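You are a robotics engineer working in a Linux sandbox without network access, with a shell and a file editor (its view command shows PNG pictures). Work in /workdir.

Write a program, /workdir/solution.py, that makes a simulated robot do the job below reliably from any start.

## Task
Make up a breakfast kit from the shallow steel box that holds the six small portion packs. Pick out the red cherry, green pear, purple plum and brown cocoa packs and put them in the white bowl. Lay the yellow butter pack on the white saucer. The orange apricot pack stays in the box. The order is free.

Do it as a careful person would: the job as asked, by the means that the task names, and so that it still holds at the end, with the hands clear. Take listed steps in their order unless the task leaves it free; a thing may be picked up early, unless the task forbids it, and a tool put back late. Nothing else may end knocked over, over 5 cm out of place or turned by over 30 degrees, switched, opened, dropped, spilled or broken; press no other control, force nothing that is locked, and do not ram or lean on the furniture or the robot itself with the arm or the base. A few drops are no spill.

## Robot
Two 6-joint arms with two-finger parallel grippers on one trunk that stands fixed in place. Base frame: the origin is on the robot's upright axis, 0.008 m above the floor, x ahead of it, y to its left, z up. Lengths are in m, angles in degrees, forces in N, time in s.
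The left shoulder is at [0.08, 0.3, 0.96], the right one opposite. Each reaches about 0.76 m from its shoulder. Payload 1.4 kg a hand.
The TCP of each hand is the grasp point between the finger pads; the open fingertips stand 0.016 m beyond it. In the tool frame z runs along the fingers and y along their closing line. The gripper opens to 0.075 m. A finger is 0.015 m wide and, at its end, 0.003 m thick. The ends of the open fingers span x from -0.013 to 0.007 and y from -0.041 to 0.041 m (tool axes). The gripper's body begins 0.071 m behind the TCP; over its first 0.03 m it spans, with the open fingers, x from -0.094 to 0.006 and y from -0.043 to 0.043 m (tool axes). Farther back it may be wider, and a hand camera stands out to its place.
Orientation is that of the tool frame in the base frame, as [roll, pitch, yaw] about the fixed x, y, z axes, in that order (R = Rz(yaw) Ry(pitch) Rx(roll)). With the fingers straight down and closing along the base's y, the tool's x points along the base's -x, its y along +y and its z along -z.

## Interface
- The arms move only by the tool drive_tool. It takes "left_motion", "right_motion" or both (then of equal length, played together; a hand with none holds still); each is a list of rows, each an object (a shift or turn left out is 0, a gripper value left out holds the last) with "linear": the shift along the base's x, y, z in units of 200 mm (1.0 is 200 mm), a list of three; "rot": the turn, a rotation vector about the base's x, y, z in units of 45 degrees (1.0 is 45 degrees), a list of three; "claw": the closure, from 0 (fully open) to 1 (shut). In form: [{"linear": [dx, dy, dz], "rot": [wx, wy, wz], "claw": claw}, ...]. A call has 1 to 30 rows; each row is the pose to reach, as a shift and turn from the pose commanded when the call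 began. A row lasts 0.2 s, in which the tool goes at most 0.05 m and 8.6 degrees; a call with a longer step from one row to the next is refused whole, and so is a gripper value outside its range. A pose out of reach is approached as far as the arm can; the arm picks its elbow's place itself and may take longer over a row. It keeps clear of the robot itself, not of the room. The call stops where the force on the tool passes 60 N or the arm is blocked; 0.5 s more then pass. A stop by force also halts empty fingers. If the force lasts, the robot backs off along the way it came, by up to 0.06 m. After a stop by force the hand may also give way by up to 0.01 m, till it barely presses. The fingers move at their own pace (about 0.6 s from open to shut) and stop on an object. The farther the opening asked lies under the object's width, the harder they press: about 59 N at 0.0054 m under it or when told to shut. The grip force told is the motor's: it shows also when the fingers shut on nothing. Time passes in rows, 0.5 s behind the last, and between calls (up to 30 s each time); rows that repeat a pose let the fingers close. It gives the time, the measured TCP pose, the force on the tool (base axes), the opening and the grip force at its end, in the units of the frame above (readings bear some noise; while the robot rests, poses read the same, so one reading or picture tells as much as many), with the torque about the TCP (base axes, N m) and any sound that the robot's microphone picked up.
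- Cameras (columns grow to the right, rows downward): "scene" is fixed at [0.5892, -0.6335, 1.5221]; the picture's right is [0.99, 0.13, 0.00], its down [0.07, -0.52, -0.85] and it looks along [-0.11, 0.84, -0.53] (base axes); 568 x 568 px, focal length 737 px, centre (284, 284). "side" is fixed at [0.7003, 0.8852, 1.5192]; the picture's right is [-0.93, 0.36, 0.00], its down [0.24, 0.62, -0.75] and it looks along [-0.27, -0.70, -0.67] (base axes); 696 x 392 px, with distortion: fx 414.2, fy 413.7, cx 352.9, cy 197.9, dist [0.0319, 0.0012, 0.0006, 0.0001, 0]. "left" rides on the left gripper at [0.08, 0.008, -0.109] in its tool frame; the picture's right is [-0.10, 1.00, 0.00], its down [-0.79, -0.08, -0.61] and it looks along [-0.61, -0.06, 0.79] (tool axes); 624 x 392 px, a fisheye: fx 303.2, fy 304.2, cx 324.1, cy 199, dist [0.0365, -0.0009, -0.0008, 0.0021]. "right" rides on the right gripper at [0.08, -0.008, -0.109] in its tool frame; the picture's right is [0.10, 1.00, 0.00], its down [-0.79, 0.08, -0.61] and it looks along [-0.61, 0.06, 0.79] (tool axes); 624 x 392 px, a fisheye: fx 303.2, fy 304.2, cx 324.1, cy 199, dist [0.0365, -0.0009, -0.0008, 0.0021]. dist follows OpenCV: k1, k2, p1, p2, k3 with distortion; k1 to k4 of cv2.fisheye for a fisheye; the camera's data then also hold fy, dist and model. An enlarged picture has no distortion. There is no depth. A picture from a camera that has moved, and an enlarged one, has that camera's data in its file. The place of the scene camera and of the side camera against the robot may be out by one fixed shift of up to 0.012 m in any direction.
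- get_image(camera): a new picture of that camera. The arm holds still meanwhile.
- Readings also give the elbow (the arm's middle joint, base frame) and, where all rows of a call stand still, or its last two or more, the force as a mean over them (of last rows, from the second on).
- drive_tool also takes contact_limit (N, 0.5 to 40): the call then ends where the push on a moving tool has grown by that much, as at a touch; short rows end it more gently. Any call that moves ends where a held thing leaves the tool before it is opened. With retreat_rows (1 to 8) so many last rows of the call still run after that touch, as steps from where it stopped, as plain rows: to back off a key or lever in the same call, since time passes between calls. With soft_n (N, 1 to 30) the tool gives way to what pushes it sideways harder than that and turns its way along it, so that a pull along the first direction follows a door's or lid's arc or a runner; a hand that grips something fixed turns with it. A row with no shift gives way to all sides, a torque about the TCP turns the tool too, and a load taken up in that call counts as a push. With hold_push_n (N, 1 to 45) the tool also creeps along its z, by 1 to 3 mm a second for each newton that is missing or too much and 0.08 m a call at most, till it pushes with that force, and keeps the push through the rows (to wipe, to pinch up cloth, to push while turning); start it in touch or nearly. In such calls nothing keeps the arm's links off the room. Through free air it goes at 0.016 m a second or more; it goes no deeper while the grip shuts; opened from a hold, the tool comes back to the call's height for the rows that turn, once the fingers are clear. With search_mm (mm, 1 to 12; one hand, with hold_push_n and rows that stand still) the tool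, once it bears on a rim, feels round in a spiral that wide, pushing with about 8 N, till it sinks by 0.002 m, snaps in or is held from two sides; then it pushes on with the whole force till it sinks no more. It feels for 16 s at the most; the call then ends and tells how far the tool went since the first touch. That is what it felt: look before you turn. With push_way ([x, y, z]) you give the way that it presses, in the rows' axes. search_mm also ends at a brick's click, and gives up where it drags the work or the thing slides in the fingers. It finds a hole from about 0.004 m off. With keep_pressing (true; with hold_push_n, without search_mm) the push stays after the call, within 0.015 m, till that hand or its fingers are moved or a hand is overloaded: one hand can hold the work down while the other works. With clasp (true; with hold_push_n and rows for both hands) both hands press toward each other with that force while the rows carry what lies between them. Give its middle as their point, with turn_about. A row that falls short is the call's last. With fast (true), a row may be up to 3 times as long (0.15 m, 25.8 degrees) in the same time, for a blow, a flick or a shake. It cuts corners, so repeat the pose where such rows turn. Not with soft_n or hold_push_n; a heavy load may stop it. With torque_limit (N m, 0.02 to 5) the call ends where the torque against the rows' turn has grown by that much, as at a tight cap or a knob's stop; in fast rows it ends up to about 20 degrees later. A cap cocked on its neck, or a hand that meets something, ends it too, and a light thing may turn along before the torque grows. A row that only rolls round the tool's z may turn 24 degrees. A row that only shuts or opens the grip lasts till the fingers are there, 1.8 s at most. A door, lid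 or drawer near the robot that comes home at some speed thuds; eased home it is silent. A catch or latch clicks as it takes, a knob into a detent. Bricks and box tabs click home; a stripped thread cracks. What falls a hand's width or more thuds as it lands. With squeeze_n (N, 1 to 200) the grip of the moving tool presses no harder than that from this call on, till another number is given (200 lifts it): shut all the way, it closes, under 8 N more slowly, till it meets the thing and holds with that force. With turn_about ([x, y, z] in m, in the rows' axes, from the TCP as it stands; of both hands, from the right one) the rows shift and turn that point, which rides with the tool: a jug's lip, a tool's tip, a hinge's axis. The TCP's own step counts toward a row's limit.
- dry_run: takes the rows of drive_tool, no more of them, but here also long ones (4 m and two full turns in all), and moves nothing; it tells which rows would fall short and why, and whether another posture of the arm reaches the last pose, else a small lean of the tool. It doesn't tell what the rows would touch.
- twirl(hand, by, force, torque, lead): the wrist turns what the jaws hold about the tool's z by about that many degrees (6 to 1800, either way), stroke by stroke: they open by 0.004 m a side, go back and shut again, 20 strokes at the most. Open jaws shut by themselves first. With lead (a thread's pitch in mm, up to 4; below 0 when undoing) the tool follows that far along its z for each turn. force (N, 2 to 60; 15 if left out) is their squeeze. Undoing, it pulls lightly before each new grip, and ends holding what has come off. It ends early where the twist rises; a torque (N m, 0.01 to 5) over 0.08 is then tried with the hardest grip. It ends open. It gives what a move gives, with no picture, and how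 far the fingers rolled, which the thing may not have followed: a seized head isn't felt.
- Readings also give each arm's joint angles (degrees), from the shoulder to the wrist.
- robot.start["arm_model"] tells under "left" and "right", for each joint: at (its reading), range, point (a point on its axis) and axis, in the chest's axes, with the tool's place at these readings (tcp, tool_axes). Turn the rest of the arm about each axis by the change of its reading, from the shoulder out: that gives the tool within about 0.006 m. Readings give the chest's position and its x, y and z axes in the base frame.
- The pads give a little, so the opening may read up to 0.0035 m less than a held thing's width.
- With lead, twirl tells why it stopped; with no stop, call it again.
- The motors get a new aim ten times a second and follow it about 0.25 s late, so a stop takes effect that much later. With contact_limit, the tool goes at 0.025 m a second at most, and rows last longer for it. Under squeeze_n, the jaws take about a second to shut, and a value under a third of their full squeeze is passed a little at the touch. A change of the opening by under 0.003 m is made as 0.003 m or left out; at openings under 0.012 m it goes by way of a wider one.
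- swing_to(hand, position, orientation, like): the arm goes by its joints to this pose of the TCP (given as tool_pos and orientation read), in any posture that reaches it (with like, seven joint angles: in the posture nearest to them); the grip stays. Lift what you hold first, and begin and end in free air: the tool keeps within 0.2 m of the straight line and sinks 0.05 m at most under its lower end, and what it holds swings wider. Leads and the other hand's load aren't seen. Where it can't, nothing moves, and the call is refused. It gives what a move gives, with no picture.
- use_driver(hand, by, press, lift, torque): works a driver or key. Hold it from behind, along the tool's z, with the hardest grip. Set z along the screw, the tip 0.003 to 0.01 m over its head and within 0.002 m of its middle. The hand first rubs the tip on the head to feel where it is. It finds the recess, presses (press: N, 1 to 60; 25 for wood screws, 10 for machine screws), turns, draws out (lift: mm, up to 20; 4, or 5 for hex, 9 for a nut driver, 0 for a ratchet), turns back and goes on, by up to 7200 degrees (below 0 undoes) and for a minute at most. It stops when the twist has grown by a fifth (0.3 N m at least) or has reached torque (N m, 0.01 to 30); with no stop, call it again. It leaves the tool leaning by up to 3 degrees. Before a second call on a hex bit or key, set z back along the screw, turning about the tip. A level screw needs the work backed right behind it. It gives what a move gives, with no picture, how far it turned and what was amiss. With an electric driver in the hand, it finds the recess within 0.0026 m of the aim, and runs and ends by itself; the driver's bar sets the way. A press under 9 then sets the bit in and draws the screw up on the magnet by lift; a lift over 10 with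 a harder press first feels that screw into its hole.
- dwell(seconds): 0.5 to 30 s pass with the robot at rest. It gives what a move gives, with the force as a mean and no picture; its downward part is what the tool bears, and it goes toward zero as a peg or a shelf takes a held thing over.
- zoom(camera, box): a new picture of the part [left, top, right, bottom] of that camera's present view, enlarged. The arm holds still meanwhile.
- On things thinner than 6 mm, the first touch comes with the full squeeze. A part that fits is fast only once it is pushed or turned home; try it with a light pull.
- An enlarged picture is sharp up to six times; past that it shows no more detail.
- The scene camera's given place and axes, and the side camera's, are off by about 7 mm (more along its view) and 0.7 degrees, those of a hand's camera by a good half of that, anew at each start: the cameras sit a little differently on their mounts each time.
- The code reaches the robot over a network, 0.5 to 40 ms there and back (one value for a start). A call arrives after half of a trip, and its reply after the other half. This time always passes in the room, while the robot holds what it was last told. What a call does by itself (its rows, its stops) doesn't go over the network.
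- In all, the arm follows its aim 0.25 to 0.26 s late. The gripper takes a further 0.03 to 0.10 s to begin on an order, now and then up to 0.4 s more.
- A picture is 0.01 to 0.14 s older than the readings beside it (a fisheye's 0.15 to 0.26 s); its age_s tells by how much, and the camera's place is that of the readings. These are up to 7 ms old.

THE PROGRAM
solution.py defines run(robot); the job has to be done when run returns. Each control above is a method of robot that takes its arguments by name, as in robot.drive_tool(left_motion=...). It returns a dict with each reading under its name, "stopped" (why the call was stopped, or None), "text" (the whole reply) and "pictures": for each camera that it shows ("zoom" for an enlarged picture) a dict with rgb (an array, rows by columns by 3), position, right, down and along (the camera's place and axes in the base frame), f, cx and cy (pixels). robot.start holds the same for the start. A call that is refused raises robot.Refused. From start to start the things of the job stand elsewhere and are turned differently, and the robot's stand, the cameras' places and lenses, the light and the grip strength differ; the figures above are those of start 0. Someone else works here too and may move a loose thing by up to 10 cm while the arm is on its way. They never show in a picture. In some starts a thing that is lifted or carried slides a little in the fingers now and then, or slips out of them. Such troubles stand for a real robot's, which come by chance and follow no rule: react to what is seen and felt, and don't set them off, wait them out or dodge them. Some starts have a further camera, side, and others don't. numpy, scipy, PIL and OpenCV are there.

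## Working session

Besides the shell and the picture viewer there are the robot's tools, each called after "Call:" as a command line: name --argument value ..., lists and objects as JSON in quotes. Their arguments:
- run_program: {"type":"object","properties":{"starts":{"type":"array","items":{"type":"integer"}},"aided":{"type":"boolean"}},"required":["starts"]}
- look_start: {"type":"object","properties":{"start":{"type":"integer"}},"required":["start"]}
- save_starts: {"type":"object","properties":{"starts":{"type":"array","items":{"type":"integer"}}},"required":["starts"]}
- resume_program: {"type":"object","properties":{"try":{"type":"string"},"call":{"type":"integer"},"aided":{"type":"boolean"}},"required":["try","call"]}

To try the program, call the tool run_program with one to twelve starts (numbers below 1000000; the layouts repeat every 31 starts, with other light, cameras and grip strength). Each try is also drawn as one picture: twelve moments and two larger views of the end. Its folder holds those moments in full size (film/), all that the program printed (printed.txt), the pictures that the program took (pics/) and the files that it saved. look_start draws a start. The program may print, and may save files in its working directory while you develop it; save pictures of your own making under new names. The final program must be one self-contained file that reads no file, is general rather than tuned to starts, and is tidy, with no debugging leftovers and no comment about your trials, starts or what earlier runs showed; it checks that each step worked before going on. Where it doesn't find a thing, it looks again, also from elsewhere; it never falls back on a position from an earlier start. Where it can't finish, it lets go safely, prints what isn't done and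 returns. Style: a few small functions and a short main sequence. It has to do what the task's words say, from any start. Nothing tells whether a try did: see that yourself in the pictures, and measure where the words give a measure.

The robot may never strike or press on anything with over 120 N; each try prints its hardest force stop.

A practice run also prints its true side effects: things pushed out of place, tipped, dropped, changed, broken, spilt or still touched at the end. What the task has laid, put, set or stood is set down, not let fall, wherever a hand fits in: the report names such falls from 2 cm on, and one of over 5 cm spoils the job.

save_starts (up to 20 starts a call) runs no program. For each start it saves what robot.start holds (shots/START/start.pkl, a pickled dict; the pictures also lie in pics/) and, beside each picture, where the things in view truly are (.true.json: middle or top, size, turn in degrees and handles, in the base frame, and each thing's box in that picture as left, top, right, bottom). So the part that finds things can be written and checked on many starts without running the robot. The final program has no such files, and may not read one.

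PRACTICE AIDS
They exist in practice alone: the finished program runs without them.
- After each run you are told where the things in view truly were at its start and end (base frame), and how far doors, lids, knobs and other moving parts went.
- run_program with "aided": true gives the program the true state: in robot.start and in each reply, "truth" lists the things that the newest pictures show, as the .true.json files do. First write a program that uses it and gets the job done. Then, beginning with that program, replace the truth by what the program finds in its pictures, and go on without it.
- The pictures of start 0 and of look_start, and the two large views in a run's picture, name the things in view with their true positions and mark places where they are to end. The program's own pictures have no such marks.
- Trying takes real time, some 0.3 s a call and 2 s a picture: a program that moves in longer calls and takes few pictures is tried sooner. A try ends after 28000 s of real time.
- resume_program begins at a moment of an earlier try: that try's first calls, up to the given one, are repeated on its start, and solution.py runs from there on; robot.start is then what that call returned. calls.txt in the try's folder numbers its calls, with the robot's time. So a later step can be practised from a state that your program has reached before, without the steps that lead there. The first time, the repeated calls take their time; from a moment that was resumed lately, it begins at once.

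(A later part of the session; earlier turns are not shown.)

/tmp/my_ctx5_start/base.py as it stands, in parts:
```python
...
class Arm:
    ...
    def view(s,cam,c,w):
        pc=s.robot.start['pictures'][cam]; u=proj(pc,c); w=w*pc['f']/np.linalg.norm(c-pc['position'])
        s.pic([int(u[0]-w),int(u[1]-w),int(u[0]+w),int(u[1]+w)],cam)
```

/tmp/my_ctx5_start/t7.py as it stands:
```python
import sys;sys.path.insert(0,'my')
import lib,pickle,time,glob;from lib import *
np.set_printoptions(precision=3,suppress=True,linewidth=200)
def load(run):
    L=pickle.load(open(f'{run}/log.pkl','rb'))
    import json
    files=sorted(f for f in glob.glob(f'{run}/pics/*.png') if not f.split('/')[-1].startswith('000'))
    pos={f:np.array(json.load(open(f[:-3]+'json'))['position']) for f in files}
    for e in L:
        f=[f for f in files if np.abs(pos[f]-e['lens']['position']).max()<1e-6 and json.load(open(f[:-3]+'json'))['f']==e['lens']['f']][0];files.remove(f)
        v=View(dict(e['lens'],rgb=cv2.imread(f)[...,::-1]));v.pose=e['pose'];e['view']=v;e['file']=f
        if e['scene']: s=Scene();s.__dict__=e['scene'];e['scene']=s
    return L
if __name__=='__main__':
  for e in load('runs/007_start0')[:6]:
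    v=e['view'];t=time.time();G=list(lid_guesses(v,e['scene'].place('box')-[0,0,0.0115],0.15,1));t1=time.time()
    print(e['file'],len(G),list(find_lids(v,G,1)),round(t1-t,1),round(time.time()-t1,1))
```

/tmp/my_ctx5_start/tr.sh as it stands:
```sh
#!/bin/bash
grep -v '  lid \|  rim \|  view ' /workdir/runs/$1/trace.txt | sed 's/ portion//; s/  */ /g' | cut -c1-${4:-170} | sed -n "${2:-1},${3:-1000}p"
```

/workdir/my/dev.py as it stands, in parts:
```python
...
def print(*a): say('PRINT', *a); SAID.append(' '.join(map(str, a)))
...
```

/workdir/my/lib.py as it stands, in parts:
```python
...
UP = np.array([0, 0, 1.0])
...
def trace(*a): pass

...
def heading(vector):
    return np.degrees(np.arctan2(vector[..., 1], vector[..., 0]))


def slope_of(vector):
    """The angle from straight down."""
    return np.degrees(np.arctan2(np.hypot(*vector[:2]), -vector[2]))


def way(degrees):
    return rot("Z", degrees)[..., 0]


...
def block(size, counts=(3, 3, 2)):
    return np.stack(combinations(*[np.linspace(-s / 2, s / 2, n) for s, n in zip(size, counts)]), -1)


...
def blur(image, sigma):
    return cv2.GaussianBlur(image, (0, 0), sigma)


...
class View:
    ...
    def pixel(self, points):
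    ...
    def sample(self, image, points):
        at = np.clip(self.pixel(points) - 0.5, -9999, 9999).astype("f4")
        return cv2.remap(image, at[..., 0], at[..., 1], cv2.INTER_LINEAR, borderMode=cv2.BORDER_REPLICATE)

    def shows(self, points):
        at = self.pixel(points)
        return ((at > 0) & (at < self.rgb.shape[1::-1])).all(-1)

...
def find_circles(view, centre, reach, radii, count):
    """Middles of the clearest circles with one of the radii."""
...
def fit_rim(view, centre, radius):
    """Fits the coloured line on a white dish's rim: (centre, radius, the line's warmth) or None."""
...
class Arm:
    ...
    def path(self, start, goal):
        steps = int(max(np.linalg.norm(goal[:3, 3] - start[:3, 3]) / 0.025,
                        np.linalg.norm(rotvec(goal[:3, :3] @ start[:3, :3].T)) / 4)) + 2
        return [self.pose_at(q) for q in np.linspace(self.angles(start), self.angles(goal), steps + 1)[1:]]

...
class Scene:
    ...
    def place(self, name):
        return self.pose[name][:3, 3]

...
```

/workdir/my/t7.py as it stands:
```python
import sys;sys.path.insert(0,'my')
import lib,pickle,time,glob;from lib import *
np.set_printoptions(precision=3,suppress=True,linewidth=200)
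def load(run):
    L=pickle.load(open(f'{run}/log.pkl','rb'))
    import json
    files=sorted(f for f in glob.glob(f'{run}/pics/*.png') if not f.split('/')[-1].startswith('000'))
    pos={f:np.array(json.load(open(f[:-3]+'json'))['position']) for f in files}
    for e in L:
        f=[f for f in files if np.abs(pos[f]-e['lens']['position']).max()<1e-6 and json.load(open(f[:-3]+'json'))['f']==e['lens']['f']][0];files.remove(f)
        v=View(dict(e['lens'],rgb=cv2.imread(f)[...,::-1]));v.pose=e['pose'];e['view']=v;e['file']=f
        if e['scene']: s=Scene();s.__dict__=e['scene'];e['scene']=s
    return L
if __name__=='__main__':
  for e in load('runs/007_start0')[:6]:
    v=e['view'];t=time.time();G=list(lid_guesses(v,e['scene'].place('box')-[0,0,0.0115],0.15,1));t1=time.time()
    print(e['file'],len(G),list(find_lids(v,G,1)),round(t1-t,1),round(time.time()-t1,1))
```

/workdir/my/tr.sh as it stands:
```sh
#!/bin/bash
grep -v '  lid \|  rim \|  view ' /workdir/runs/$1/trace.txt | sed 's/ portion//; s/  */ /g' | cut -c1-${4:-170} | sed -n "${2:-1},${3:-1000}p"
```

```bash
cd /workdir && python3 my/ev.py 024_start3; echo; python3 my/ev.py 024_start26; echo; sh my/tr.sh 024_start3 1 40
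```

```text
   T bowl 644 560 889 y-9 t0
12 G cherry e[ 9 -1 -7] box[10 1 -8] 2.3 az-0.6 w33.9 tilt30 askew0.0
   T cherry 613 566 881 y-158 t0 | bowl 628 565 889 y-12 t0
37 G pear e[ 8 -2 -6] box[ 8 3 -6] 2.5 az-0.6 w33.9 tilt37.5 askew0.1
   T pear 641 546 889 y-143 t32
60 G plum e[ 5 0 -7] box[ 6 8 -8] 2.7 az-0.7 w33.9 tilt32.5 l11 r8 askew0.0
   T plum 622 581 896 y-156 t0
82 G cocoa e[10 0 -8] box[ 9 4 -8] 2.6 az-0.8 w33.9 tilt42.5 askew1.7e-06
   T cocoa 646 538 901 y-142 t30
104 G butter e[11 2 -8] box[10 3 -9] 3.6 hit2.2 az-0.5 w33.9 tilt47.5 l5 r11 askew0
107 entry 0 0 3 3
   T cherry 615 572 881 y-151 t0 | bowl 629 568 889 y-10 t0 | pear 643 549 889 y-139 t30 | plum 622 587 896 y-152 t0 | cocoa 647 542 901 y-140 t30 | butter 607 122 876 y162 t1
125 done

17 G cherry e[ 3 1 -1] box[ 2 0 -1] 2.6 az-5.9 w32.2 tilt42.5 askew0.0
   T cherry 781 550 887 y-168 t0 | bowl 779 546 894 y176 t0
42 G pear e[ 3 1 -1] box[ 0 0 -1] 2.6 az-5.6 w32.2 tilt42.5 askew0.0
   T pear 657 365 877 y173 t0 | plum 620 234 877 y173 t0 | cocoa 704 305 877 y173 t0 | butter 714 394 877 y173 t0 | box 669 310 880 y-97 t0 | apricot 693 216 877 y173 t0
50 pear: MISS
57 G pear e[ 3 1 -1] box[ 0 -1 0] 2.6 az-6.7 w32.2 tilt42.5 askew0.1
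   T pear 770 530 896 y-174 t90 | cherry 781 557 887 y179 t0 | bowl 777 542 894 y179 t0
79 G plum e[1 0 0] box[-4 1 1] 2.6 az-6.7 w32.2 tilt42.5 askew0.2
   T plum 755 549 898 y170 t35 | cherry 785 556 887 y174 t0 | pear 773 521 896 y-166 t90
101 G cocoa e[ 4 1 -1] box[-1 1 0] 2.7 az-7.0 w32.2 tilt45 askew0.1
   T cocoa 764 519 921 y-179 t11
123 G butter e[ 3 4 -7] box[-2 1 -4] 4 az-7.0 w32.2 tilt50 sh0.6 l3 r11 askew4.3e-05
   T butter 662 80 882 y161 t1
143 done

#1 to [0.182 0.615 0.976] tilt 0.361 err [ 0.3 -0.9 0.9] Fz -2.5 gap 0.0749 
#2 to [0.44 0.3 1.04] tilt 25 err [-0.1 -1.2 1. ] Fz -3.1 gap 0.0749 
 box 0.447 [0.642 0.367 0.875] ['butter', 'cocoa', 'apricot', 'cherry', 'pear', 'plum']
survey scale 1.02 saucer=0.0628 bowl=0.0735 box [ 5 10 -15] but [ 7 9 -15] coc [ 7 5 -15] apr [ 7 2 -15] che [ 6 9 -15] pea [ 6 5 -15] plu [ 7 1 -15] sau [ 3 -2 -15] bow 
#7 to [0.567 0.358 0.995] tilt 27.7 err [-3.1 0.4 -3. ] Fz -3.6 gap 0.0749 
 mount 0.994 [-2.69 -0.771 3.56 ]
 follow ['apricot', 'cocoa', 'pear', 'butter', 'cherry', 'plum'] 0.166 [ 3.51 -3.337 6.598]
 #8 packs skew [-0.1 -1.5 0. ] apr [12 -1 -8] coc [11 2 -8] pea [ 8 1 -8] but [ 13 6 -10] che [ 9 4 -9] plu [ 8 -1 -7] box [ 9 7 -8]
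#9 to [0.525 0.57 1.015] tilt 33.9 err [-0. 1.7 -2.4] Fz 1.8 gap 0.0749 
 #10 dish bow [ 7 2 -9] [ 3.539 -15.299 0. ] 0.995 0.0475 51.9
 TRUE cereal bowl [0.644, 0.56, 0.889] -9 0 was [0.583, 0.589, 0.889]
#11 to [0.564 0.431 0.96 ] tilt 25.3 err [-0.9 -0.9 -3.4] Fz 2.1 gap 0.0749 
 follow ['cherry', 'pear', 'cocoa', 'butter'] -0.247 [ 0.796 -5.504 0.896]
 #12 packs skew [ 0.1 -1.4 -0. ] che [ 9 -1 -7] pea [ 8 -4 -7] coc [12 -3 -7] but [14 1 -8] box [10 1 -8]
 grasp cherry 2.33 hit=0 az=-0.606 w=33.9 sw=0 lean=0 tilt=30 back=0 sh=1 l=11 r=11 askew=0.0553 span=0.484
#13 to [0.595 0.436 0.954] tilt 30 err [3. 1.3 0.3] Fz 1.1 gap 0.0569 
#14 to [0.598 0.437 0.937] tilt 30 err [-0.3 -1.3 -2.6] Fz 1 gap 0.0569 
 follow ['cherry', 'cocoa', 'butter', 'pear'] 0.128 [-1.044 -1.905 1.785]
 #15 packs skew [ 0.1 -1.1 -0. ] che [ 8 -3 -5] coc [12 -5 -6] but [12 -2 -6] pea [ 7 -5 -5] box [ 9 0 -6]
 entry 0 0 0 0
#16 to [0.597 0.435 0.897] tilt 30 err [-0.9 1.1 -1.7] Fz 0.6 gap 0.0569 
#17 to [0.597 0.435 0.875] tilt 30 err [-0.3 -0.7 4.1] Fz 1.8 gap 0.0569 
#18 to [0.597 0.435 0.876] tilt 30.1 err [ 0.6 -1.7 3.2] Fz 0.2 gap 0.0328 
 TRUE cherry [0.599, 0.437, 0.886] 179 1 was [0.6, 0.436, 0.871]
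#19 to [0.597 0.435 0.897] tilt 30 err [-1. 1.5 -2.9] Fz -1.5 gap 0.0328 
 release cherry 1.5 az=0 tilt=37.5 lean=0 near=0 fall=0 slant=6.44 height=23.9 span=0.491
 TRUE cherry [0.595, 0.437, 0.945] 179 2 was [0.599, 0.437, 0.886]
#20 to [0.593 0.436 0.955] tilt 29.5 err [-0.6 0.6 -1.5] Fz -0.3 gap 0.0328 
 TRUE cherry [0.572, 0.602, 0.939] -152 6 was [0.595, 0.437, 0.945]
#21 to [0.57 0.599 0.955] tilt 37.5 err [-0. 0.1 -8.2] Fz -0.9 gap 0.0328 
 #22 dish bow [-23 -2 -7] [ 31.126 -32.984 0. ] 0.979 0.0276 69.1
 release cherry 1.6 az=0 tilt=40 lean=0 near=0 fall=0 slant=8.94 height=24.5 span=0.493
 TRUE cherry [0.571, 0.601, 0.947] -152 6 was [0.572, 0.602, 0.939]
#23 to [0.567 0.597 0.955] tilt 36.8 err [0.5 0.1 0.4] Fz 0.2 gap 0.0328 
 TRUE cherry [0.604, 0.571, 0.951] -156 9 was [0.571, 0.601, 0.947]
#24 to [0.6 0.566 0.956] tilt 40 err [ 2.4 -1.1 2.4] Fz 1 gap 0.0328 
 #25 dish bow [-21 -10 -7] [ 1.641 -7.173 0. ] 0.981 0.0183 65.5
 release cherry 1.6 az=0 tilt=40 lean=0 near=0 fall=0 slant=8.94 height=24.5 span=0.492
 TRUE cherry [0.61, 0.566, 0.905] -157 9 was [0.604, 0.571, 0.951]
 TRUE cereal bowl [0.638, 0.562, 0.889] -11 0 was [0.644, 0.56, 0.889]
```

View /workdir/runs/024_start3/film.png

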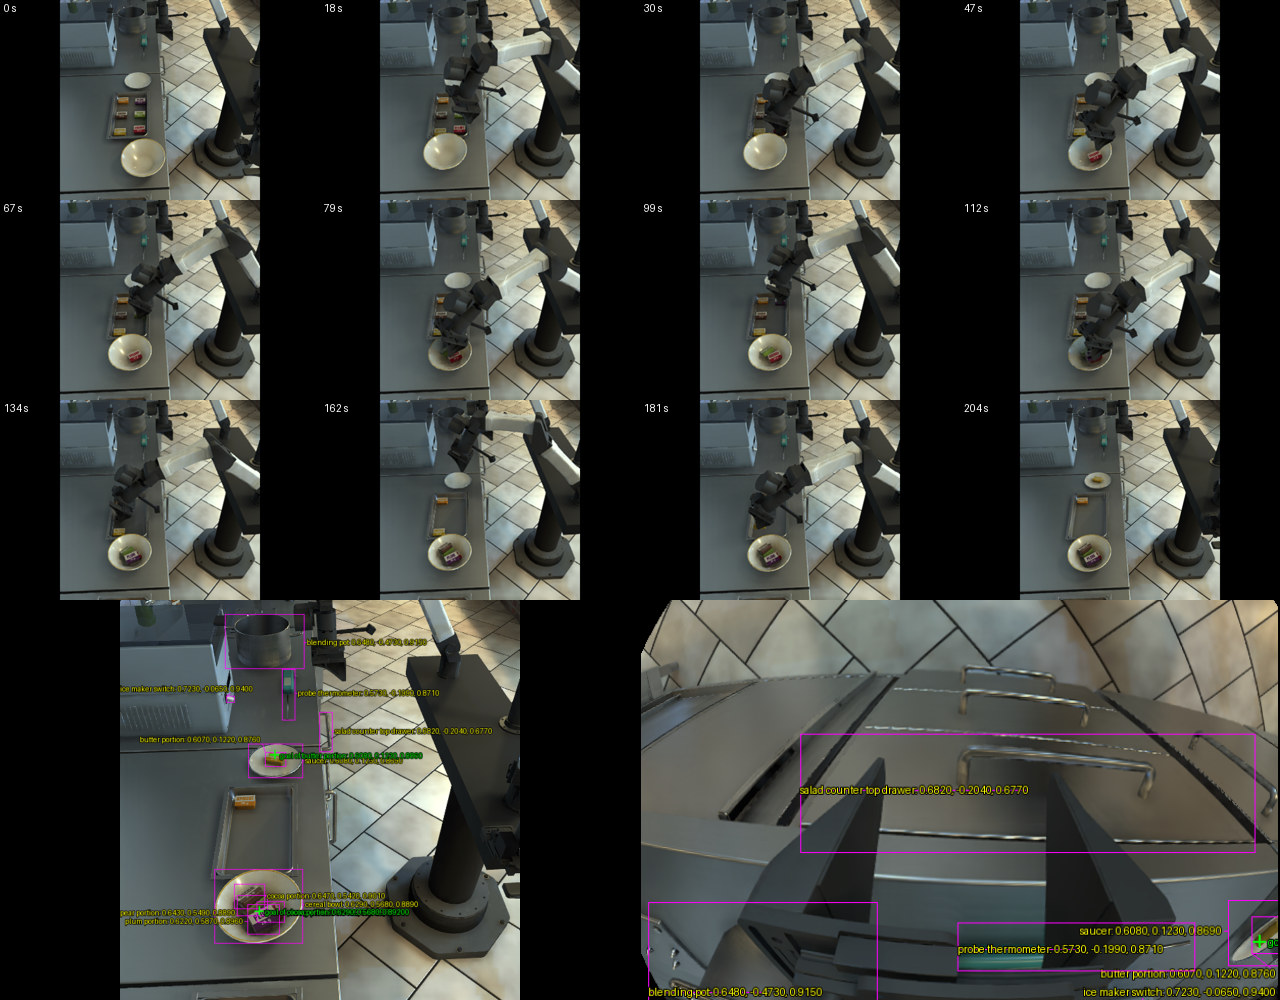

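```bash
cd /workdir && cat > my/t50.py <<'E'
import re,glob,numpy as np
for f in sorted(glob.glob('/workdir/runs/*/trace.txt')):
    for key in ('cereal bowl','saucer','fruit pan','apricot portion'):
        M=[(np.array(eval(m[1])),np.array(eval(m[2]))) for m in re.finditer(r'TRUE '+key+r' (\[.*?\]) \S+ \S+ was (\[.*?\])',open(f).read())]
        if not M: continue
        d=[np.linalg.norm(a-b) for a,b in M]
        if max(d)>0.025:
            i=int(np.argmax(d))
            print(f.split('/')[3],key,'jump',round(d[i]*1000),np.round((M[i][0]-M[i][1])[:2]*1000),'after',round(np.linalg.norm(M[-1][0]-M[i][0])*1000),'total',round(np.linalg.norm(M[-1][0]-M[0][1])*1000),'njumps',sum(x>0.025 for x in d))
E
python3 my/t50.py; sh my/tr.sh 024_start3 40 60; ls runs/024_start3 runs/024_start3/pics | head -30; cat my/t42.py | head -30
```

```text
009_start26 fruit pan jump 40 [ 36. -17.] after 0 total 54 njumps 1
009_start26 apricot portion jump 43 [42. -7.] after 0 total 51 njumps 1
012_start2 cereal bowl jump 97 [ 84. -48.] after 0 total 97 njumps 1
014_start46 cereal bowl jump 30 [ 22. -21.] after 0 total 30 njumps 1
014_start47 cereal bowl jump 68 [ 66. -16.] after 5 total 63 njumps 1
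015_start48 fruit pan jump 36 [35. -9.] after 4 total 39 njumps 1
015_start48 apricot portion jump 52 [52.  1.] after 0 total 55 njumps 1
015_start51 cereal bowl jump 87 [ 82. -28.] after 25 total 98 njumps 1
015_start52 fruit pan jump 113 [   7. -113.] after 18 total 123 njumps 3
015_start52 apricot portion jump 118 [ -29. -114.] after 27 total 116 njumps 4
018_start49 cereal bowl jump 30 [10. 28.] after 6 total 53 njumps 1
021_start21 cereal bowl jump 56 [ 46. -32.] after 5 total 51 njumps 1
024_start3 cereal bowl jump 68 [ 61. -29.] after 17 total 51 njumps 1
 TRUE cereal bowl [0.638, 0.562, 0.889] -11 0 was [0.644, 0.56, 0.889]
#26 to [0.607 0.562 0.911] tilt 40 err [ 1.1 -0.8 2.1] Fz 1.1 gap 0.0328 
 TRUE cherry [0.612, 0.566, 0.885] -157 10 was [0.61, 0.566, 0.905]
 TRUE cereal bowl [0.628, 0.565, 0.889] -12 0 was [0.638, 0.562, 0.889]
#27 to [0.607 0.562 0.891] tilt 40 err [1.7 1.3 1. ] Fz 0.8 gap 0.0328 
 TRUE cherry [0.613, 0.566, 0.881] -158 0 was [0.612, 0.566, 0.885]
#28 to [0.607 0.562 0.891] tilt 40.2 err [0.7 0.4 0.3] Fz 0.6 gap 0.0418 
#29 to [0.608 0.563 0.921] tilt 40.5 err [-2.5 -1. -6.7] Fz -2.4 gap 0.0418 
#30 to [0.602 0.56 0.955] tilt 39.7 err [ 0.5 -0.3 0.7] Fz 1.2 gap 0.0418 
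#31 to [0.544 0.515 1.032] tilt 34.8 err [-0.7 0. -0.5] Fz 2.2 gap 0.0418 
 #32 dish bow [ 3 -2 -7] [ 7.53 12.819 0. ] 0.965 0.0343 53.6
 follow ['butter'] -0.378 [ 6.873 0.642 -5.711]
 #33 packs skew [ 0.2 -1. -0. ] che [11 2 -9] but [ 16 -2 -11] box [ 15 -2 -11]
#34 to [0.545 0.524 1.033] tilt 35.2 err [-0. 0.5 2.4] Fz -1.9 gap 0.0418 
 #35 dish bow [ 8 3 -12] [5.014 4.433 0. ] 0.991 0.0417 52.6
#36 to [0.573 0.35 0.951] tilt 24.7 err [ 0.1 -0.1 -3.6] Fz 1.1 gap 0.0749 
 follow ['pear', 'cocoa', 'plum'] -0.0303 [-6.866 5.014 5.141]
 #37 packs skew [-0.1 -1.7 0. ] pea [ 8 -2 -6] coc [12 -1 -7] plu [ 8 -4 -6] box [ 8 3 -6]
 grasp pear 2.58 hit=0 az=-0.673 w=33.9 sw=0 lean=0 tilt=37.5 back=0 sh=1 l=11 r=11 askew=0.163 span=0.435
#38 to [0.573 0.35 0.955] tilt 24.8 err [-0.4 0. -0. ] Fz -2.6 gap 0.0749 
#39 to [0.594 0.357 0.954] tilt 37.5 err [-0.6 0.7 1.4] Fz 2.4 gap 0.0569 
runs/024_start3:
calls.txt
drv.pkl
film
film.png
log.pkl
pics
printed.txt
raw.pkl
solution.py
trace.txt

runs/024_start3/pics:
000_left.json
000_left.png
000_right.json
000_right.png
000_scene.json
000_scene.png
000_side.json
000_side.png
004_left.json
004_left.png
005_zoom.json
005_zoom.png
006_zoom.json
006_zoom.png
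007_zoom.json
007_zoom.png
010_zoom.json
import sys;sys.path.insert(0,'my')
from t7 import *
tiles=[]; W=240
for arg in sys.argv[1:]:
    run,items=arg.split(':'); L={e['n']:e for e in load(glob.glob('runs/'+run.replace('/','_start'))[0])}
    for it in items.split(','):
        n,name=it.split('/'); e=L[int(n)]; v=e['view']; name=[k for k in INK if k.startswith(name)][0]; c=max(e['fits'],key=lambda f:f[1])[2][:3,3] if e.get('fits') else np.array(e['truth'][name+' portion']['centre'])
        px=v.pixel(c); k=W/2/(v.lens['f']*0.06/np.linalg.norm(v.eye-c)); im=cv2.warpAffine(v.rgb,np.array([[k,0,W/2-px[0]*k],[0,k,W/2-px[1]*k]]),(W,W)).astype('u1'); txt=''
        for _,m,T in e.get('fits',[]):
            P=block(e['scene'].pack,(2,2,2)); q=((v.pixel(apply(T,P))-px)*k+W/2).round().astype(int); far=np.linalg.norm(apply(T,P)-v.eye,axis=1).argmax(); txt+=' %.2f'%m
            for a in range(8):
                for b in range(a):
                    if (P[a]!=P[b]).sum()==1 and far not in(a,b): cv2.line(im,tuple(q[a]),tuple(q[b]),(0,255,255),1)
        im=cv2.rotate(im,cv2.ROTATE_180); cv2.putText(im,f"{run[4:]}#{n}{txt}",(2,14),0,0.5,(255,255,0),1); tiles.append(im)
C=min(len(tiles),5)
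while len(tiles)%C: tiles.append(0*tiles[0])
cv2.imwrite('my/a.png',np.vstack([np.hstack(tiles[i:i+C]) for i in range(0,len(tiles),C)])[...,::-1])
```

```bash
cd /workdir && cat my/t7.py; cat > my/t51.py <<'E'
import sys;sys.path.insert(0,'my')
from t7 import *
from multiprocessing import Pool
def one(d):
    out=[]
    try: L=load(d)
    except Exception as x: return out
    for e in L:
        v=e['view']
        if v.lens.get('model')!='fisheye' or not e['scene'] : continue
        s=e['scene']
        if not getattr(s,'radius',None) or len(s.radius)<2: continue
        kind=min(s.radius,key=lambda k:np.linalg.norm(v.pixel(s.place(k))-[324,130]))
        key={'bowl':'cereal bowl','saucer':'saucer'}[kind]
        if key not in e['truth']: continue
        t=e['truth'][key]; c=np.array(t['centre']); c[2]=t['foot_top_z'][1]
        radius=s.radius[kind]; got=None
        for spot in find_circles(v,s.place(kind),0.12,radius*np.array([0.94,0.98,1.02]),3):
            rim=fit_rim(v,spot,radius)
            if rim and abs(rim[1]/radius-1)<0.12: got=rim; break
        out.append(dict(d=d,n=e['n'],kind=kind,gap=e['gap'],eye=v.eye,true=c,map=s.place(kind).copy(),rim=got,radius=radius,tr=t['size'][0]/2,tool=e['tool']))
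    return out
if __name__=='__main__':
    D=[d for d in sorted(glob.glob('runs/0*')) if d[5:8] in ('011','012','013','014','016','021','022','023','024')]
    with Pool(8) as p: R=sum(p.map(one,D),[])
    pickle.dump(R,open('/tmp/dish.pkl','wb')); print(len(D),len(R))
E
nproc; time python3 my/t51.py
```

```text
import sys;sys.path.insert(0,'my')
import lib,pickle,time,glob;from lib import *
np.set_printoptions(precision=3,suppress=True,linewidth=200)
def load(run):
    L=pickle.load(open(f'{run}/log.pkl','rb'))
    import json
    files=sorted(f for f in glob.glob(f'{run}/pics/*.png') if not f.split('/')[-1].startswith('000'))
    pos={f:np.array(json.load(open(f[:-3]+'json'))['position']) for f in files}
    for e in L:
        f=[f for f in files if np.abs(pos[f]-e['lens']['position']).max()<1e-6 and json.load(open(f[:-3]+'json'))['f']==e['lens']['f']][0];files.remove(f)
        v=View(dict(e['lens'],rgb=cv2.imread(f)[...,::-1]));v.pose=e['pose'];e['view']=v;e['file']=f
        if e['scene']: s=Scene();s.__dict__=e['scene'];e['scene']=s
    return L
if __name__=='__main__':
  for e in load('runs/007_start0')[:6]:
    v=e['view'];t=time.time();G=list(lid_guesses(v,e['scene'].place('box')-[0,0,0.0115],0.15,1));t1=time.time()
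    print(e['file'],len(G),list(find_lids(v,G,1)),round(t1-t,1),round(time.time()-t1,1))
2
33 446
real	0m15.756s
user	0m26.728s
sys	0m3.140s
```

```bash
cd /workdir && cat > my/t52.py <<'E'
import sys;sys.path.insert(0,'my')
from t7 import *
R=pickle.load(open('/tmp/dish.pkl','rb'))
import collections
base={}
rows=[]
for r in R:
    if r['rim'] is None: print('none',r['d'],r['n'],r['kind'],round(slope_of(r['true']-r['eye']))); continue
    ray=r['true']-r['eye']; u=way(heading(ray)); w=way(heading(ray)+90)
    e=r['rim'][0]-r['true']; rows.append((r['d'][5:],r['n'],r['kind'],slope_of(ray),np.linalg.norm(ray),e@u*1000,e@w*1000,e[2]*1000,r['rim'][1]/r['radius'],r['radius']/r['tr'],r['gap']))
A=collections.defaultdict(list)
for x in rows: A[x[0],x[2]].append(x)
for k,X in A.items():
    if k[1]!='bowl': continue
    carry=[x for x in X if x[10]<0.037]; free=[x for x in X if x[10]>=0.037]
    f=lambda Y:f"sl {np.mean([y[3] for y in Y]):.0f} u {np.round([y[5] for y in Y]).astype(int)} r {np.mean([y[8] for y in Y]):.2f}"
    print(k[0],'| free',f(free),'| carry',f(carry),'v',np.round([y[6]-np.mean([z[6] for z in free]) for y in carry]).astype(int))
E
python3 my/t52.py
```

```text
none runs/024_start26 11 bowl 61
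none runs/024_start26 13 bowl 62
012_start2 | free sl 53 u [-3 -2  0 -4 -3 -8 -2 -6] r 0.99 | carry sl 62 u [ 3  1 -3 -5 -7] r 0.98 v [ 3 -5 -2 -3 -3]
012_start23 | free sl 45 u [ 1 -1 -2 -3 -3 -2 -6 -3 -5] r 0.99 | carry sl 52 u [-3 -2  0 -2] r 0.96 v [-2 -2 -1 -2]
012_start24 | free sl 58 u [ 7 -3  0  3 53  3  2 -2] r 1.01 | carry sl 73 u [27 42 44 14  9] r 1.05 v [ 5 12 17  5  1]
012_start27 | free sl 51 u [ 5  7 -3  1  2  5  1 -7] r 1.01 | carry sl 60 u [13 13  8 -2] r 1.03 v [ 5  2  2 -1]
012_start9 | free sl 48 u [ 1  0  0 -2  2 -1  0 -2] r 1.00 | carry sl 58 u [ 2 -1 -3 -5] r 0.98 v [1 0 0 0]
013_start3 | free sl 53 u [ 0 -1 -2 -2 -1 -1 -2 -3] r 1.00 | carry sl 64 u [ 3  0 -1 -2] r 1.00 v [2 2 0 0]
013_start4 | free sl 47 u [ 1  2  2  1  1  0  1 -1] r 1.02 | carry sl 49 u [2 7 1 1] r 1.00 v [ 0 -1  1 -1]
013_start5 | free sl 46 u [4 2 2 6 4 3 2 5] r 1.02 | carry sl 51 u [4 5 5 9] r 1.01 v [ 0 -3  1 -2]
013_start9 | free sl 48 u [-1  0  1 -2 -1 -2  1 -2] r 1.00 | carry sl 55 u [ 0  0  1 -1] r 0.98 v [ 0  0 -1  0]
014_start37 | free sl 42 u [18 23 22 22 22 17  8 22 19 11] r 1.05 | carry sl 46 u [25 23 11 17 18] r 1.02 v [-2 -2 11 -7  0]
014_start39 | free sl 42 u [ -1  -2   1   0  -1  -4  -5 -10] r 0.99 | carry sl 48 u [-1  4 -1 -3] r 1.00 v [-1  0  7 -2]
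014_start41 | free sl 48 u [7 4 3 6 7 5 9 2] r 1.03 | carry sl 55 u [ 5  4  9  7 -1] r 1.01 v [ 0  0 -2  0 -2]
014_start42 | free sl 48 u [ 0 -1  0 -4 -3 -3 -3 -4] r 0.98 | carry sl 53 u [ 0 -2 -3  0] r 0.98 v [ 0 -1  0  0]
014_start44 | free sl 53 u [ -5  -6  -6  -5  -6  -6  -6  -7 -10] r 0.98 | carry sl 65 u [-3  0 -5 -6] r 0.98 v [1 2 1 1]
014_start45 | free sl 43 u [ 0 -2 -1  1  0 -1  0 -4] r 1.01 | carry sl 49 u [-2  0  0  0] r 1.01 v [ 0 -1  1 -1]
014_start46 | free sl 43 u [-3 -2 -3 -1 -1 -2  0 -5] r 0.98 | carry sl 46 u [-7 -4  0 -2 -1] r 0.98 v [-1 -2 -1  1  1]
014_start47 | free sl 52 u [ 0  2  2  7 -1 -1 -1 -3] r 1.02 | carry sl 65 u [ 2  8  5 -5 -1] r 1.01 v [-5 -6  1  4 -1]
016_start17 | free sl 47 u [ 8  8  7  9  8  7  6 -2] r 1.03 | carry sl 52 u [ 6 11  3  1] r 1.01 v [ 2 -2  3 -3]
016_start48 | free sl 44 u [ 8  8  9  9  9 14 10 -7  1  1] r 1.03 | carry sl 52 u [ 7  3  2  3 11] r 1.01 v [ 1 -2  3  1  5]
021_start21 | free sl 51 u [-4 -2 -1 -1 -1 -1 -4  0 -2  8] r 0.99 | carry sl 59 u [-13   0   1  14  15] r 1.00 v [3 2 3 1 2]
021_start25 | free sl 40 u [ -3  -3  -3  -5  -5  -3 -10 -10  -4  -8] r 0.97 | carry sl 49 u [ -2  -6 -10 -11] r 0.94 v [-1  0 -1  0]
022_start21 | free sl 47 u [0 1 2 1 1 1 1 6] r 1.00 | carry sl 53 u [ 3  1  2 10] r 1.00 v [2 2 2 1]
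022_start25 | free sl 40 u [ -5  -2  -3  -4  -4  -9 -10  -8] r 0.97 | carry sl 53 u [ -1  -4 -10 -11] r 0.95 v [0 1 0 4]
023_start1 | free sl 49 u [14 12 12 13 13 14 12  9] r 1.05 | carry sl 60 u [15 11  6 11] r 1.06 v [ 0 -1  2 -2]
023_start41 | free sl 48 u [ 8 10  7  6  5  6  6  3] r 1.03 | carry sl 58 u [9 7 1 5] r 1.02 v [ 0 -2  1 -2]
024_start26 | free sl 61 u [ 1 -4 10 -1 16  2 14  2] r 1.00 | carry sl 77 u [  9   7   4   7 -11] r 1.03 v [7 9 8 9 7]
024_start3 | free sl 54 u [7 2 8 4 7 3 3 3] r 0.98 | carry sl 69 u [7 5 9 8 9] r 1.00 v [ 1 -3  1 -1  0]
024_start30 | free sl 57 u [  2  11  13  30 -11  12  13   9] r 1.00 | carry sl 76 u [37 28 38 35 14] r 1.03 v [-10 -16 -12 -19  -8]
```

```bash
cd /workdir && cat > my/t53.py <<'E'
import sys;sys.path.insert(0,'my')
from t7 import *
R=pickle.load(open('/tmp/dish.pkl','rb'))
tiles=[]; cache={}
for r in R:
    ray=r['true']-r['eye']; u=way(heading(ray))
    if r['rim'] is not None and abs((r['rim'][0]-r['true'])@u)<0.026: continue
    if r['d'] not in cache: cache[r['d']]={e['n']:e for e in load(r['d'])}
    v=cache[r['d']][r['n']]['view']; im=v.rgb.astype('u1').copy()
    for c,rad,col in [(r['true'],r['tr'],(0,255,0))]+([(r['rim'][0],r['rim'][1],(255,0,0))] if r['rim'] else []):
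        for q in v.pixel(c+rad*way(np.arange(0,360,10))): cv2.circle(im,tuple(q.round().astype(int)),1,col,-1)
    im=cv2.rotate(im[:260,110:540],cv2.ROTATE_180); cv2.putText(im,f"{r['d'][5:]}#{r['n']} {r['kind']} {slope_of(ray):.0f}",(2,14),0,0.5,(255,255,0),1); tiles.append(im)
print(len(tiles)); tiles=tiles[:15]
while len(tiles)%3: tiles.append(0*tiles[0])
cv2.imwrite('my/a.png',np.vstack([np.hstack(tiles[i:i+3]) for i in range(0,len(tiles),3)])[...,::-1])
E
python3 my/t53.py
```

```text
11
```

View /workdir/my/a.png

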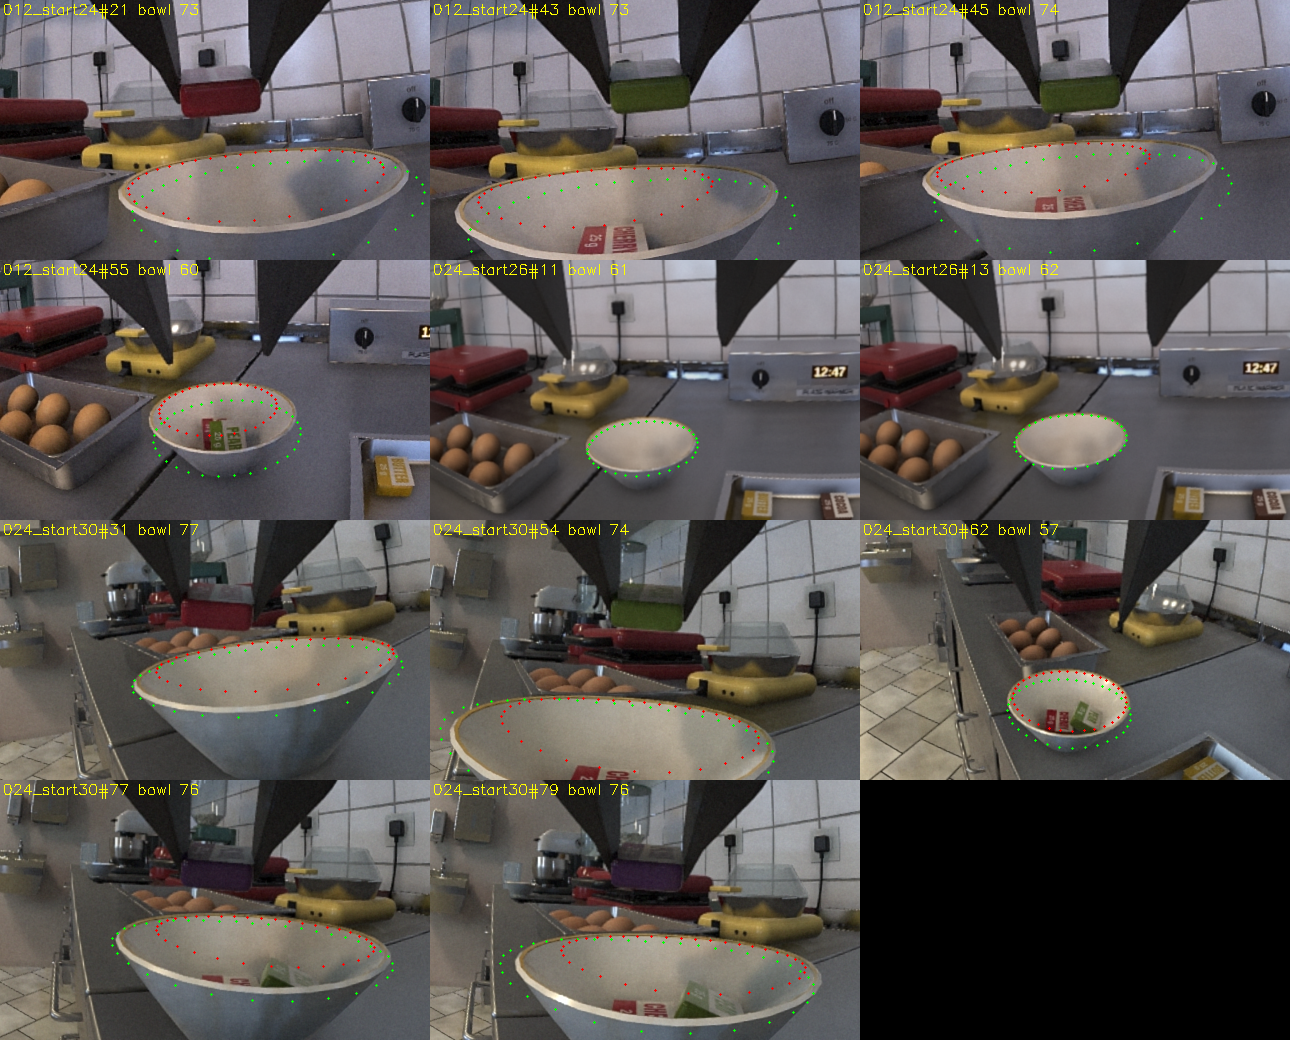

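```bash
cd /workdir && cat > my/t54.py <<'E'
import sys;sys.path.insert(0,'my')
from t7 import *
from multiprocessing import Pool
def fit_outline(view, centre, radius):
    """Fits a white dish's outline near the centre; its size gives its distance: (match, centre)."""
    rng, ring = np.random.default_rng(0), way(np.arange(0, 360, 7.5))
    shifts = block([0.26, 0.26, 0.04], (45, 45, 9))
    slants, brood = 0 * shifts, 1
    for width, keep in np.geomspace([0.005, 100], [0.0015, 6], 12):
        image = np.log(blur(view.pale, 0.5 * width * view.lens["f"] / np.linalg.norm(centre - view.eye)) + 10)
        at = centre + shifts[:, None] + radius * (ring + np.cross(slants[:, None], ring))
        out = np.cross(at - view.eye, np.cross(UP, ring))
        out *= width / np.linalg.norm(out, axis=2, keepdims=True)
        drop = np.tanh((view.sample(image, at - out) - view.sample(image, at + out)) / 0.3)
        match = (drop * view.shows(at)).mean(1) - (shifts[:, 2] / 0.08) ** 2 - (slants ** 2).sum(1) * 8
        best = match.reshape(-1, brood).argmax(1) + np.arange(0, len(match), brood)
        best, brood = best[np.argsort(-match[best])[:int(keep)]], 30
        fit = match[best[0]], centre + shifts[best[0]], slants[best[0]]
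        spin, shift = rng.normal(0, width, (2, brood, 3)) * np.linspace(0, 1.2, brood)[:, None]
        slants, shifts = (slants[best, None] + 6 * spin).reshape(-1, 3), (shifts[best, None] + shift).reshape(-1, 3)
    return fit
R=pickle.load(open('/tmp/dish.pkl','rb'))
LIP={'bowl':0.004,'saucer':0.004}
def one(d):
    L={e['n']:e for e in load(d)}; out=[]; rng=np.random.default_rng(1)
    for r in R:
        if r['d']!=d: continue
        v=L[r['n']]['view']; c=r['true'].copy(); c[2]=r['map'][2]; c+=way(rng.uniform(0,360))*rng.uniform(0,0.1)
        t=time.time(); out.append(dict(r,fit=fit_outline(v,c,r['radius']+LIP[r['kind']]),t=time.time()-t,none=fit_outline(v,r['map']+0.25*way(rng.uniform(0,360)),r['radius']+0.004)[0]))
    return out
if __name__=='__main__':
    for k in LIP: print(k,np.percentile([(r['tr']-r['radius'])*1000 for r in R if r['kind']==k],[0,10,50,90,100]))
    with Pool(2) as p: O=sum(p.map(one,sorted({r['d'] for r in R})),[])
    pickle.dump(O,open('/tmp/dish2.pkl','wb'))
E
cat > my/t55.py <<'E'
import sys;sys.path.insert(0,'my')
from t7 import *
import collections
O=pickle.load(open('/tmp/dish2.pkl','rb')); A=collections.defaultdict(list)
print('time',np.mean([r['t'] for r in O]),'none',np.percentile([r['none'] for r in O],[50,90,99,100]))
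for k in ('bowl','saucer'): print(k,'match',np.percentile([r['fit'][0] for r in O if r['kind']==k],[0,2,10,50,100]))
for r in O:
    ray=r['true']-r['eye']; u=way(heading(ray)); w=way(heading(ray)+90); e=(r['fit'][1]-r['true'])*1000
    A[r['d'][5:],r['kind']].append((r['gap']<0.037,slope_of(ray),e@u,e@w,e[2],r['fit'][0],(r['map'][2]-r['true'][2])*1000))
for k,X in A.items():
    if k[1]!=sys.argv[1]: continue
    X=np.array(X); f=lambda Y:f"sl {Y[:,1].mean():.0f} u {np.round(Y[:,2]).astype(int)} v {Y[:,3].min():.0f}..{Y[:,3].max():.0f} z {Y[:,4].min():.0f}..{Y[:,4].max():.0f} m {Y[:,5].min():.2f}"
    print(k[0][:3]+k[0][9:].rjust(3),f'mapz {X[:,6].mean():.0f}','| F',f(X[X[:,0]==0]),'| C',f(X[X[:,0]==1]))
E
time python3 my/t54.py; python3 my/t55.py bowl | tr -s ' '
```

```text
bowl [ 0.503  2.929  4.259  4.656 13.629]
saucer [-0.381  3.517  4.301  4.58   5.98 ]
time 0.37666729640533037 none [0.257 0.405 0.501 0.633]
bowl match [0.363 0.556 0.647 0.771 0.901]
saucer match [0.57 0.608 0.733 0.843 0.931]
012 2 mapz -3 | F sl 53 u [-1 1 0 -1 -1 -2 -1 -1] v -2..2 z -7..-4 m 0.73 | C sl 62 u [-3 3 0 2 0] v -3..6 z -6..1 m 0.54
012 23 mapz 1 | F sl 45 u [ 1 1 0 1 1 0 -3 1 0] v 1..5 z -5..-2 m 0.79 | C sl 52 u [2 0 2 1] v 1..3 z -6..-2 m 0.68
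012 24 mapz 5 | F sl 58 u [ 7 6 8 6 13 7 8 7] v 5..10 z -0..16 m 0.79 | C sl 73 u [ 0 2 2 -3 2] v 5..8 z 9..10 m 0.67
012 27 mapz 6 | F sl 51 u [ 2 2 -1 0 0 1 2 -3] v 2..10 z 4..9 m 0.71 | C sl 60 u [3 5 3 3] v 6..11 z 6..9 m 0.68
012 9 mapz -4 | F sl 48 u [0 0 0 0 1 2 1 1] v -2..2 z -7..-6 m 0.77 | C sl 58 u [0 0 0 4] v 0..0 z -7..-5 m 0.70
013 3 mapz -3 | F sl 53 u [5 4 2 1 3 1 3 3] v -4..-0 z -8..-5 m 0.84 | C sl 64 u [4 4 1 2] v -3..0 z -7..-4 m 0.67
013 4 mapz 0 | F sl 47 u [1 1 0 0 1 1 2 1] v 2..5 z -1..1 m 0.82 | C sl 49 u [0 7 1 2] v 3..7 z -2..-0 m 0.67
013 5 mapz -1 | F sl 46 u [3 2 3 3 3 4 2 4] v 0..5 z -3..-2 m 0.74 | C sl 51 u [3 2 4 4] v 2..4 z -4..-2 m 0.62
013 9 mapz -4 | F sl 48 u [1 0 1 0 1 1 1 0] v -2..1 z -7..-6 m 0.78 | C sl 55 u [0 1 1 3] v -1..0 z -7..-6 m 0.63
014 37 mapz 8 | F sl 42 u [15 15 15 17 17 10 8 14 16 11] v 3..14 z 8..13 m 0.69 | C sl 46 u [18 17 12 17 14] v 2..17 z 6..12 m 0.54
014 39 mapz 5 | F sl 42 u [ 1 0 1 1 1 1 0 -1] v 1..9 z 0..1 m 0.82 | C sl 48 u [2 3 3 6] v 5..11 z -0..5 m 0.62
014 41 mapz 2 | F sl 48 u [4 4 3 3 3 3 5 3] v 3..8 z 2..5 m 0.66 | C sl 55 u [3 2 3 4 0] v 3..6 z 1..3 m 0.48
014 42 mapz -1 | F sl 48 u [3 4 4 2 2 3 3 3] v -2..2 z -8..-6 m 0.81 | C sl 53 u [4 1 3 4] v -1..2 z -6..-4 m 0.62
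014 44 mapz -1 | F sl 53 u [4 4 3 4 4 5 3 4 2] v -3..2 z -10..-8 m 0.77 | C sl 65 u [-1 5 4 4] v 0..2 z -5..-2 m 0.63
014 45 mapz 0 | F sl 43 u [ 0 0 -1 1 0 1 0 0] v 2..6 z -3..-1 m 0.80 | C sl 49 u [0 1 1 4] v 3..5 z -4..-1 m 0.65
014 46 mapz -1 | F sl 43 u [1 3 3 3 4 2 4 2] v 1..5 z -7..-6 m 0.75 | C sl 46 u [-1 2 4 1 5] v 2..5 z -7..-4 m 0.65
014 47 mapz 6 | F sl 52 u [ 3 -2 0 -4 -3 -2 -2 -2] v 3..8 z 2..13 m 0.74 | C sl 65 u [14 1 -1 -2 1] v 0..7 z -2..7 m 0.53
016 17 mapz 4 | F sl 47 u [5 5 5 6 6 6 6 4] v 6..10 z 2..5 m 0.85 | C sl 52 u [4 7 5 4] v 7..10 z 2..3 m 0.66
016 48 mapz 5 | F sl 44 u [8 5 4 5 5 6 5 2 4 4] v 6..12 z 2..9 m 0.69 | C sl 52 u [ 2 8 0 3 -1] v 9..10 z -3..9 m 0.59
021 21 mapz -4 | F sl 51 u [3 4 8 8 4 6 7 8 7 7] v -3..2 z -14..-7 m 0.70 | C sl 59 u [2 7 5 3 5] v -1..2 z -15..-4 m 0.56
021 25 mapz -3 | F sl 40 u [-3 -3 -3 -3 -4 -3 -5 -4 -2 -4] v -4..-1 z -8..-6 m 0.75 | C sl 49 u [-1 -3 -1 -2] v -4..-2 z -9..-7 m 0.59
022 21 mapz -4 | F sl 47 u [4 4 4 5 4 5 4 5] v -2..1 z -8..-7 m 0.70 | C sl 53 u [3 5 3 7] v 0..2 z -7..-6 m 0.63
022 25 mapz -3 | F sl 40 u [-3 -3 -2 -3 -3 -4 -4 -3] v -5..-1 z -8..-6 m 0.76 | C sl 53 u [-1 -2 -1 3] v -3..3 z -9..-6 m 0.54
023 1 mapz 8 | F sl 49 u [7 7 6 6 9 7 7 6] v 5..10 z 10..14 m 0.72 | C sl 60 u [9 3 3 4] v 6..8 z 10..12 m 0.64
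023 41 mapz 1 | F sl 48 u [4 2 4 4 3 1 4 1] v 3..7 z 1..6 m 0.73 | C sl 58 u [2 2 2 1] v 3..5 z 0..3 m 0.55
024 26 mapz -1 | F sl 61 u [-36 -40 11 13 14 14 8 12 14 10] v -0..5 z -10..26 m 0.68 | C sl 77 u [ 3 2 -1 2 2] v 6..8 z -2..2 m 0.63
024 3 mapz -8 | F sl 54 u [13 12 12 11 12 15 13 14] v -3..0 z -15..-14 m 0.79 | C sl 69 u [58 13 10 11 10] v -30..0 z -20..-8 m 0.36
024 30 mapz -0 | F sl 57 u [14 12 18 19 11 17 18 15] v 1..8 z -9..2 m 0.82 | C sl 76 u [ 7 33 7 6 6] v -8..2 z -1..2 m 0.62
real	3m23.954s
user	5m24.159s
sys	0m26.126s
```

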